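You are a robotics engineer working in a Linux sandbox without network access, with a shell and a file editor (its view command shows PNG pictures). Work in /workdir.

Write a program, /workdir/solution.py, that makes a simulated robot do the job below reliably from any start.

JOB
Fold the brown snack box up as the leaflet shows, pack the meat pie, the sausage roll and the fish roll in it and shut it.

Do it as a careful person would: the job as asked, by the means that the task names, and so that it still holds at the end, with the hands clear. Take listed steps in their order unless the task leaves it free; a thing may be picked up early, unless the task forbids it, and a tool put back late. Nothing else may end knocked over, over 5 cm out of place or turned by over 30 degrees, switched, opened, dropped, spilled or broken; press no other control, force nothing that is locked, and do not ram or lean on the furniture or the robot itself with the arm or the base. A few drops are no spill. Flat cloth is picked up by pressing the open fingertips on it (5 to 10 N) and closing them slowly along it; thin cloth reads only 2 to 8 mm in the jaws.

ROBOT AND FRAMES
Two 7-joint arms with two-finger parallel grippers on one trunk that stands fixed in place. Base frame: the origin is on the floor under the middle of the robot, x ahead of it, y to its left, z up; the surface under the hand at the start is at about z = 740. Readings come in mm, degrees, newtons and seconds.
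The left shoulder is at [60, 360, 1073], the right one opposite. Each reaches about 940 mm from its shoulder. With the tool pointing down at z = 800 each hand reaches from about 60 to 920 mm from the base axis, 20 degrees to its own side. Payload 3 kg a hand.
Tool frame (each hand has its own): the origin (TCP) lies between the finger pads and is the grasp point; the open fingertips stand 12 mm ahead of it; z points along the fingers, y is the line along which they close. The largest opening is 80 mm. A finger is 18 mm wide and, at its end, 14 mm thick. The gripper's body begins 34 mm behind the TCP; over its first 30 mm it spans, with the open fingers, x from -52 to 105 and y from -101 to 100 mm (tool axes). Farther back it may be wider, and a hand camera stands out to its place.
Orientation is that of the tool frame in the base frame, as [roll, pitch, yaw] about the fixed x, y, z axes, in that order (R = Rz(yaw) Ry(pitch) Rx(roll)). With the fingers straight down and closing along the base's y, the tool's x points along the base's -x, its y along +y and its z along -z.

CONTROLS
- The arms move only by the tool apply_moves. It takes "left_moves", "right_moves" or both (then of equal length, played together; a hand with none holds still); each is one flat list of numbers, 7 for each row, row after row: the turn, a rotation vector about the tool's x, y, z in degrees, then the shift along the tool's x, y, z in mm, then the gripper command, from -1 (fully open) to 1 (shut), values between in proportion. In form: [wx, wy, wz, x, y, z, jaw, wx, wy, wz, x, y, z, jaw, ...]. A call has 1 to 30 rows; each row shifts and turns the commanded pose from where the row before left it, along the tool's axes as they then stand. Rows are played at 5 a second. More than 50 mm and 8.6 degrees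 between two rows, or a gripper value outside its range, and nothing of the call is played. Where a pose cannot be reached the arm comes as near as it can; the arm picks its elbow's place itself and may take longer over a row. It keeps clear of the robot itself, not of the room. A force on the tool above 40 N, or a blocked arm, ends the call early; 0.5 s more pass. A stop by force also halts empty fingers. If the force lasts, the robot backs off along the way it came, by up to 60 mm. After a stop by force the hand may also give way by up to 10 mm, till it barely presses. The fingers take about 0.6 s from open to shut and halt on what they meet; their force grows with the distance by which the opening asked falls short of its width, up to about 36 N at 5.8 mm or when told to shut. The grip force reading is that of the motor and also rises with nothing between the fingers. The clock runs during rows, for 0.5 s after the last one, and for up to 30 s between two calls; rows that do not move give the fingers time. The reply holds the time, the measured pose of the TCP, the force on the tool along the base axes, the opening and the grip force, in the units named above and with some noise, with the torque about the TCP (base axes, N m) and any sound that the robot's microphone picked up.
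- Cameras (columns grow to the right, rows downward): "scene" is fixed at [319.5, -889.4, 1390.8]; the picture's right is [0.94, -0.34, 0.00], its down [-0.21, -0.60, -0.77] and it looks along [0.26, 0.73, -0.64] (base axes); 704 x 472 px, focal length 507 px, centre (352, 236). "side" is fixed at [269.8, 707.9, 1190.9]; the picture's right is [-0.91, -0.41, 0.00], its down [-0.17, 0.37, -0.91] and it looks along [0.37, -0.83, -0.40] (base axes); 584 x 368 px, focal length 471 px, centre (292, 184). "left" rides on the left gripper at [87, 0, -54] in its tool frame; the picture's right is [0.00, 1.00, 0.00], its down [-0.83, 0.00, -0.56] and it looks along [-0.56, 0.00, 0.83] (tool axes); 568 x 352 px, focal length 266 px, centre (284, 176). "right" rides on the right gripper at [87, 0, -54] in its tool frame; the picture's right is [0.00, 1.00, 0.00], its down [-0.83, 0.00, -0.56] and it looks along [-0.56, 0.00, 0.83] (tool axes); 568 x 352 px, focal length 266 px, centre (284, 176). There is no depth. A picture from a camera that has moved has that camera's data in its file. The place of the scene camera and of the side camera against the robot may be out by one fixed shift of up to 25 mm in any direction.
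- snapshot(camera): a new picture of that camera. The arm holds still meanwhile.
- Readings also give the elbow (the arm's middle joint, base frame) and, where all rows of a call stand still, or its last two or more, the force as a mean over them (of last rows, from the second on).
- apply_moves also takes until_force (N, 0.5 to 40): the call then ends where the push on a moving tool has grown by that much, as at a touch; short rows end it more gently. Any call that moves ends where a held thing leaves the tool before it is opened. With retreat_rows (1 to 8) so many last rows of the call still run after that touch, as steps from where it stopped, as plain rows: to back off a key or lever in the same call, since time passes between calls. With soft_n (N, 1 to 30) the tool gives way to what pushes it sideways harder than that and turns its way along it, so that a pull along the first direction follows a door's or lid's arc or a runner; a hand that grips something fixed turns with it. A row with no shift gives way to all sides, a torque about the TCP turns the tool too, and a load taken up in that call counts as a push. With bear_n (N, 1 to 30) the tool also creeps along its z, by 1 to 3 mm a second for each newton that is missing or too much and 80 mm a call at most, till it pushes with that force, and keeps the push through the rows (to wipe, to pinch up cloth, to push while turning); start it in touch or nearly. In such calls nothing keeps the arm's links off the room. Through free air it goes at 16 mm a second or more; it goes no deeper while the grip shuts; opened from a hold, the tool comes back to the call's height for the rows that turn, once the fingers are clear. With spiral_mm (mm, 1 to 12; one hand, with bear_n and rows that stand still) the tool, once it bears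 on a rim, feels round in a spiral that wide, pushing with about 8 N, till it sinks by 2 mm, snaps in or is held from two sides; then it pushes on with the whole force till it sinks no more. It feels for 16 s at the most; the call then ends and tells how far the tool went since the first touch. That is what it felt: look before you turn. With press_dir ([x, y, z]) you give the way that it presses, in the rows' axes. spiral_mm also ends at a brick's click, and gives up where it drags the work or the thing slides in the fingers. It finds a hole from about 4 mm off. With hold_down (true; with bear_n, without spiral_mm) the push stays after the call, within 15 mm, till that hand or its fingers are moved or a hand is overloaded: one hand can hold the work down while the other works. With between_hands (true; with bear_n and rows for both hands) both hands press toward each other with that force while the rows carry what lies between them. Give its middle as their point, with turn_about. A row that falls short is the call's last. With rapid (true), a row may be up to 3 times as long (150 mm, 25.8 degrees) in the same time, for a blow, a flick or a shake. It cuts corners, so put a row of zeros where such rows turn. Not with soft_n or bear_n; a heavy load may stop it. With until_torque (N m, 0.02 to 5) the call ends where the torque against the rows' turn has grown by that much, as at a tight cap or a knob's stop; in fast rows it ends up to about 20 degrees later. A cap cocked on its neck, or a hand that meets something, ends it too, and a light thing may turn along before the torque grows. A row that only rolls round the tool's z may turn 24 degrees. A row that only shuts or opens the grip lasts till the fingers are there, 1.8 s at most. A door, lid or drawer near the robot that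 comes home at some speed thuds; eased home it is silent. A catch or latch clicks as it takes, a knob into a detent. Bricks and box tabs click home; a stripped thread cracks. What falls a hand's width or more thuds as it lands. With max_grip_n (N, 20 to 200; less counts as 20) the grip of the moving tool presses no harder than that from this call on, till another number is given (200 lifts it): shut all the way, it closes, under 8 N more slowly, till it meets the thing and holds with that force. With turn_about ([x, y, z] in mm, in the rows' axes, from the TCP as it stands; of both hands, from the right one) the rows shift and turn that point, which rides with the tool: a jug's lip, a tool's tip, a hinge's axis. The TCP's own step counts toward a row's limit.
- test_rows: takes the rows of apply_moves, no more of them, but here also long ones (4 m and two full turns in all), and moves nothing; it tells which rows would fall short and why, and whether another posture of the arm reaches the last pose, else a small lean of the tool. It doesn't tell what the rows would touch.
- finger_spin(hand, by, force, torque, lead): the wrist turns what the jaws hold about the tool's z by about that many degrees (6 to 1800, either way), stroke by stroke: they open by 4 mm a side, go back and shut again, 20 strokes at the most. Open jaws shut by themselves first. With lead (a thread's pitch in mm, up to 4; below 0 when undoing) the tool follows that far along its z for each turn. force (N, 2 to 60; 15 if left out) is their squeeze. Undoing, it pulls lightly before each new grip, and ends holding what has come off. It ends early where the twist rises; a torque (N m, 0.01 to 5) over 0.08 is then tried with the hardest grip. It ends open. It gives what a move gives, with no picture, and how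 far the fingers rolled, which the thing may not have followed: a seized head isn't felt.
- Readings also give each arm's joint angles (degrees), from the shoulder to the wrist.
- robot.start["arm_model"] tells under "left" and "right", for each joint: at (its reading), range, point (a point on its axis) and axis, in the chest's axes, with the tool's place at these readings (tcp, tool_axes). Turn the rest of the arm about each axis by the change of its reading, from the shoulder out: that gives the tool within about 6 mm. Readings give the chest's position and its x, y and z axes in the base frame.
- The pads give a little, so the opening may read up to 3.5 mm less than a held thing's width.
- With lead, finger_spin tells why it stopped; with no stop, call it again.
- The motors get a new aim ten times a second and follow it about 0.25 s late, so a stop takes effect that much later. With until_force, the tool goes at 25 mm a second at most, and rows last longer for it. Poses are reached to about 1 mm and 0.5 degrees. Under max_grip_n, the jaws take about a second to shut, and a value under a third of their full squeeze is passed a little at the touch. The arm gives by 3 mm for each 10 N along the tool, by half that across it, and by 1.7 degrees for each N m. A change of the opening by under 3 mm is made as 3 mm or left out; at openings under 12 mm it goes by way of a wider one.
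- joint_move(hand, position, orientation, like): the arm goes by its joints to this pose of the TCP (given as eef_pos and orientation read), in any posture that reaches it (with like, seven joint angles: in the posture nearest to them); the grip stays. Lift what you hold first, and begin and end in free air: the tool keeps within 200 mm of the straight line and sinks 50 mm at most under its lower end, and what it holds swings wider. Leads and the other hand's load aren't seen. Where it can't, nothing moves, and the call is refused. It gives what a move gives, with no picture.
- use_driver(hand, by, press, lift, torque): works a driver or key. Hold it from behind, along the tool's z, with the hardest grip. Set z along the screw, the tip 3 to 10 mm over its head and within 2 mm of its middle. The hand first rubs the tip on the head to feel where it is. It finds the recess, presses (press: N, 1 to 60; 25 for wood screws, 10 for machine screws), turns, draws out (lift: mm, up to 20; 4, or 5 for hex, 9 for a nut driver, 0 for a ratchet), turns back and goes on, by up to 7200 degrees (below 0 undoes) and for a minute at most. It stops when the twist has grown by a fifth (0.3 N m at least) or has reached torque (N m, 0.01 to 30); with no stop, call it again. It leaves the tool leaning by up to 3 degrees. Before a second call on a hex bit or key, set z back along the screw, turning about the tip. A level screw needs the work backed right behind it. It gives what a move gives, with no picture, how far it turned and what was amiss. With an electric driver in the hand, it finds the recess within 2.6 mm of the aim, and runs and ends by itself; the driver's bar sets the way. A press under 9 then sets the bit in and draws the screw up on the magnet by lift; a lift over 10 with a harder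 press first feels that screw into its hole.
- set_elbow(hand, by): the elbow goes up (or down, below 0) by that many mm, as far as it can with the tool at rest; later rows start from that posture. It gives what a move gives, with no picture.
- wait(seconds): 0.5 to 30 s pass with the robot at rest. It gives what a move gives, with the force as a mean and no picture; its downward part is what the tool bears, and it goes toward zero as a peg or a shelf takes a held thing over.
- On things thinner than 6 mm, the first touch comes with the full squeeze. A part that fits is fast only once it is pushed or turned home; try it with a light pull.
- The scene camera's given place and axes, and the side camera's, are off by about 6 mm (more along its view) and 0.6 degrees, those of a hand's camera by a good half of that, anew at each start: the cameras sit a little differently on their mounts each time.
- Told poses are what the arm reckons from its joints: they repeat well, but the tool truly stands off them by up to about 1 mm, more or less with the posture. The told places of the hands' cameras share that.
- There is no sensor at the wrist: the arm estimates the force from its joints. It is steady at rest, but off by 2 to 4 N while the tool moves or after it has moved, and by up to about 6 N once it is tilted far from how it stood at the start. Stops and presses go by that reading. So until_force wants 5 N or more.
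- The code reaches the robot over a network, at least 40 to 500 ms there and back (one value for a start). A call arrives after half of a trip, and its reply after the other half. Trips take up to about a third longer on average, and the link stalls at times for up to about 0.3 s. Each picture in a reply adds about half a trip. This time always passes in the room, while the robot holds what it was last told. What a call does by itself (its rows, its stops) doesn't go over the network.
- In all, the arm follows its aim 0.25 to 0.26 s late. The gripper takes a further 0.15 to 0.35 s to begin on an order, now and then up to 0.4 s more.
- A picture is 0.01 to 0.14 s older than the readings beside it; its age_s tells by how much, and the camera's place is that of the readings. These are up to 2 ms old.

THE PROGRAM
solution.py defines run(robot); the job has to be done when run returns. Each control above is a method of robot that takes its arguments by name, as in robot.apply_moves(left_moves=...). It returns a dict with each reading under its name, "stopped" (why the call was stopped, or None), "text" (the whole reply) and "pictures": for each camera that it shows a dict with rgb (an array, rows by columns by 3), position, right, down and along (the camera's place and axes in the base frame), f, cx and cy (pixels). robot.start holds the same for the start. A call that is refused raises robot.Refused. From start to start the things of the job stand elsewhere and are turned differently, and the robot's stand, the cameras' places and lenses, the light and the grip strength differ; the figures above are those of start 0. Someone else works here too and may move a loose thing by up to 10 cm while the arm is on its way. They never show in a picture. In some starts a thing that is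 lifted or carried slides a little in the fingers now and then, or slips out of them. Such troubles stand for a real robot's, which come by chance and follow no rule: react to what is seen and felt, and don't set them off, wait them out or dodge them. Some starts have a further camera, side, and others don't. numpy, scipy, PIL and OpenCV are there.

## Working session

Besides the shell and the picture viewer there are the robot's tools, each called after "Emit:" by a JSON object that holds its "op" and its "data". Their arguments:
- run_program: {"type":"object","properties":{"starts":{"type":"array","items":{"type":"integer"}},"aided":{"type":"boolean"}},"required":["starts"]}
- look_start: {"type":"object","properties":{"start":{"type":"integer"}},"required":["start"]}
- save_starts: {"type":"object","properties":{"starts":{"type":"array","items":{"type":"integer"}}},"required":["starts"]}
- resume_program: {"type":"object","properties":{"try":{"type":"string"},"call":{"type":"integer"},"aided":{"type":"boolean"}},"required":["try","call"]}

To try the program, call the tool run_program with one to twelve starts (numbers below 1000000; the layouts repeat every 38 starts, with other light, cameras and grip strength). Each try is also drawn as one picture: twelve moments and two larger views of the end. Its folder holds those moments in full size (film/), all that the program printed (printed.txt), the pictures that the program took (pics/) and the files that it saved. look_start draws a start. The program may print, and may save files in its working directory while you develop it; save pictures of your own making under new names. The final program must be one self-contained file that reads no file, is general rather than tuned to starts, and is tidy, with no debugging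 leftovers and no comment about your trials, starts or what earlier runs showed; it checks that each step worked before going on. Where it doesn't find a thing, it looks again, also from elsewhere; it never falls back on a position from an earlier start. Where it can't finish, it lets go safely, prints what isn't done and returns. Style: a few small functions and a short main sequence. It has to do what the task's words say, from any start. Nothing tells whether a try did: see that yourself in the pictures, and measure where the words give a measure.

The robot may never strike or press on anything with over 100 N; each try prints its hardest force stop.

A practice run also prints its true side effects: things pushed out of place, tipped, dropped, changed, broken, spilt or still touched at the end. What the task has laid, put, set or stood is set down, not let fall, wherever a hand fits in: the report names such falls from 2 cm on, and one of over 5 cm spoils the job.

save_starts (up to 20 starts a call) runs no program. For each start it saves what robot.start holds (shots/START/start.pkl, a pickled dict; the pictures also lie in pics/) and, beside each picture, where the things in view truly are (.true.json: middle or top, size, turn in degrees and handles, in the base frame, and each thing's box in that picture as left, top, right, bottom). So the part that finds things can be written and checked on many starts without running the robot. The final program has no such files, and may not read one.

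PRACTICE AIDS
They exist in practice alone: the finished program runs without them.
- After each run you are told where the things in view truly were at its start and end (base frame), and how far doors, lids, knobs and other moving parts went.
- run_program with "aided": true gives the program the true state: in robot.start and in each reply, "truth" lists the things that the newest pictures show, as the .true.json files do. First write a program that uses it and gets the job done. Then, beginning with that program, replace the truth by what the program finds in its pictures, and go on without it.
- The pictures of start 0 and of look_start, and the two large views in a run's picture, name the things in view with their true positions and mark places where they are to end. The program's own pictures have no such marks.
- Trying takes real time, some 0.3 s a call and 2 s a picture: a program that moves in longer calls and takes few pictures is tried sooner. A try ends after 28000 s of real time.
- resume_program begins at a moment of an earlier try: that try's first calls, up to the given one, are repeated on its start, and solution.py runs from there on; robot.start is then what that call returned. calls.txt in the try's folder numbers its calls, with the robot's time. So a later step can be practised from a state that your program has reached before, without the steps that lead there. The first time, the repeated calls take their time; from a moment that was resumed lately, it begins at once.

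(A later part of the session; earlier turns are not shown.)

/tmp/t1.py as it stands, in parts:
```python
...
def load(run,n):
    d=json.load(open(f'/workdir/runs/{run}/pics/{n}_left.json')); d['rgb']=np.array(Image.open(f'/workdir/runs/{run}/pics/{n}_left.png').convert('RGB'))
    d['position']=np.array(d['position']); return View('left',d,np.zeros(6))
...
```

```bash
cd /workdir; python - <<'E'
from PIL import Image, ImageDraw
import json,glob
ims=[]; tl=tf=0
for d in sorted(glob.glob('runs/141_*')):
    fs=sorted(glob.glob(d+'/pics/*_left.png'))
    zs=[json.load(open(f[:-4]+'.json'))['position'][2] for f in fs]
    grips=[i for i,z in enumerate(zs[:-1]) if 800<z<815 and 822<zs[i+1]<833]
    def nxt(i):
        i+=1
        while 822<zs[i]<833: i+=1
        return zs[i]
    failed=[i for i in grips if 800<nxt(i)<815]; tl+=len(grips); tf+=len(failed)
    print(d[-3:],len(grips),len(failed),end='; ')
    for f in fs[-2:]:
        im=Image.open(f).convert('RGB').crop((200,110,460,310)); ImageDraw.Draw(im).text((2,2),d[-3:],fill=(255,255,0)); ims.append(im)
print(tl,tf)
W=Image.new('RGB',(260*6,200*4))
for i,im in enumerate(ims): W.paste(im,((i%6)*260,(i//6)*200))
W.save('dev/t.png')
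E
cmp solution.py runs/141_start170/solution.py && echo same; grep -n -i "truth\|open(\|pickle\|debug" solution.py
```

```text
163 3 0; 164 5 0; 165 5 1; 166 3 0; 167 6 1; 169 4 1; 170 7 2; 171 8 3; 172 5 0; 173 5 0; 174 7 0; 194 3 0; 61 8
same
```

View /workdir/dev/t.png

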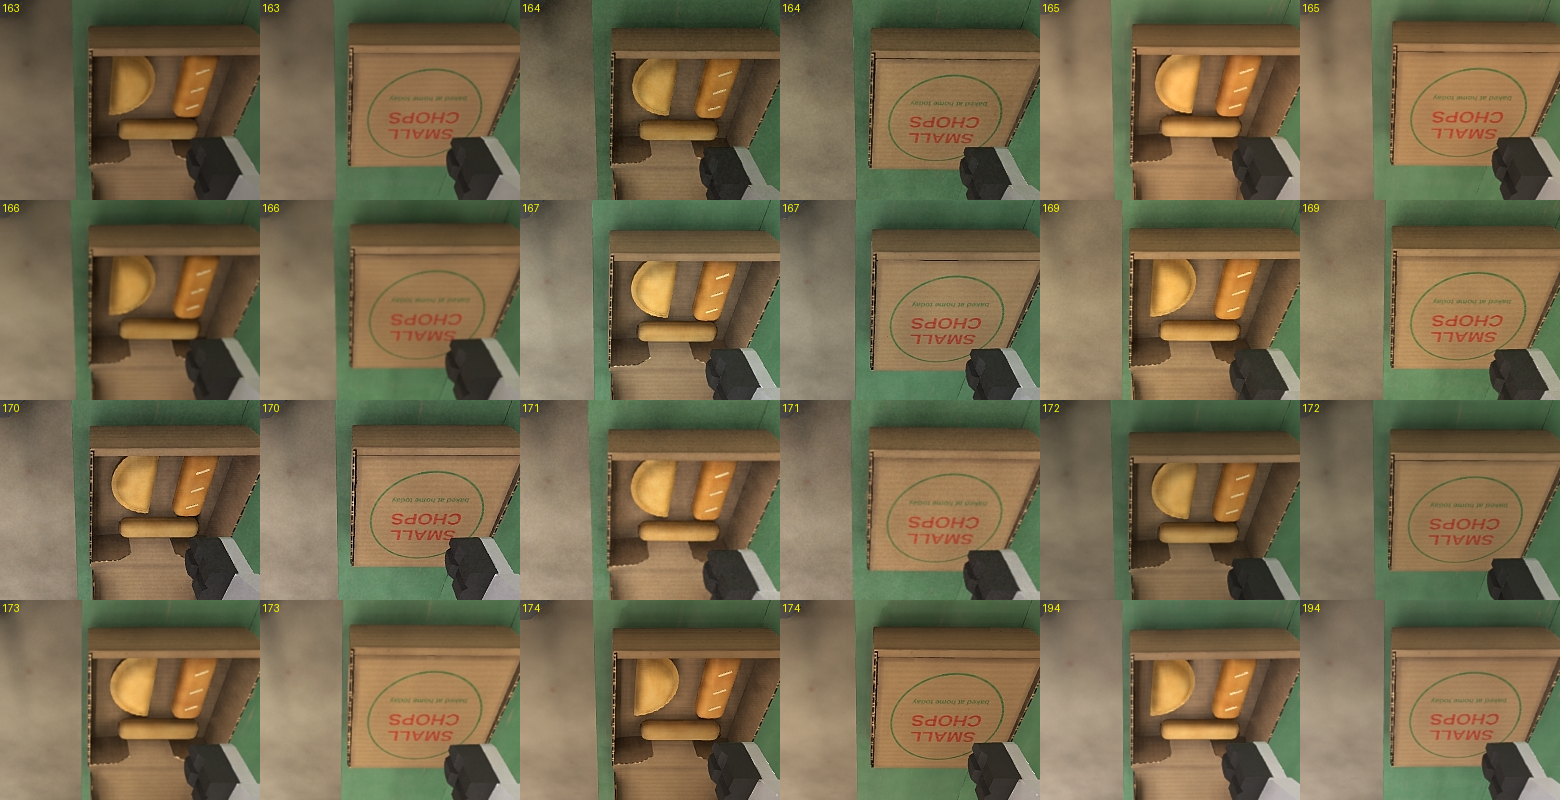

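```bash
cd /workdir && cmp solution.py dev/solution_141.py && echo "identical to tested version" && python3 -c "import ast;ast.parse(open('solution.py').read());print('parses')" && wc -l solution.py && (grep -nE "open\(|truth|pickle|imwrite|\.save\(" solution.py || echo "no file or truth access")
```

```text
identical to tested version
parses
1229 solution.py
no file or truth access
```

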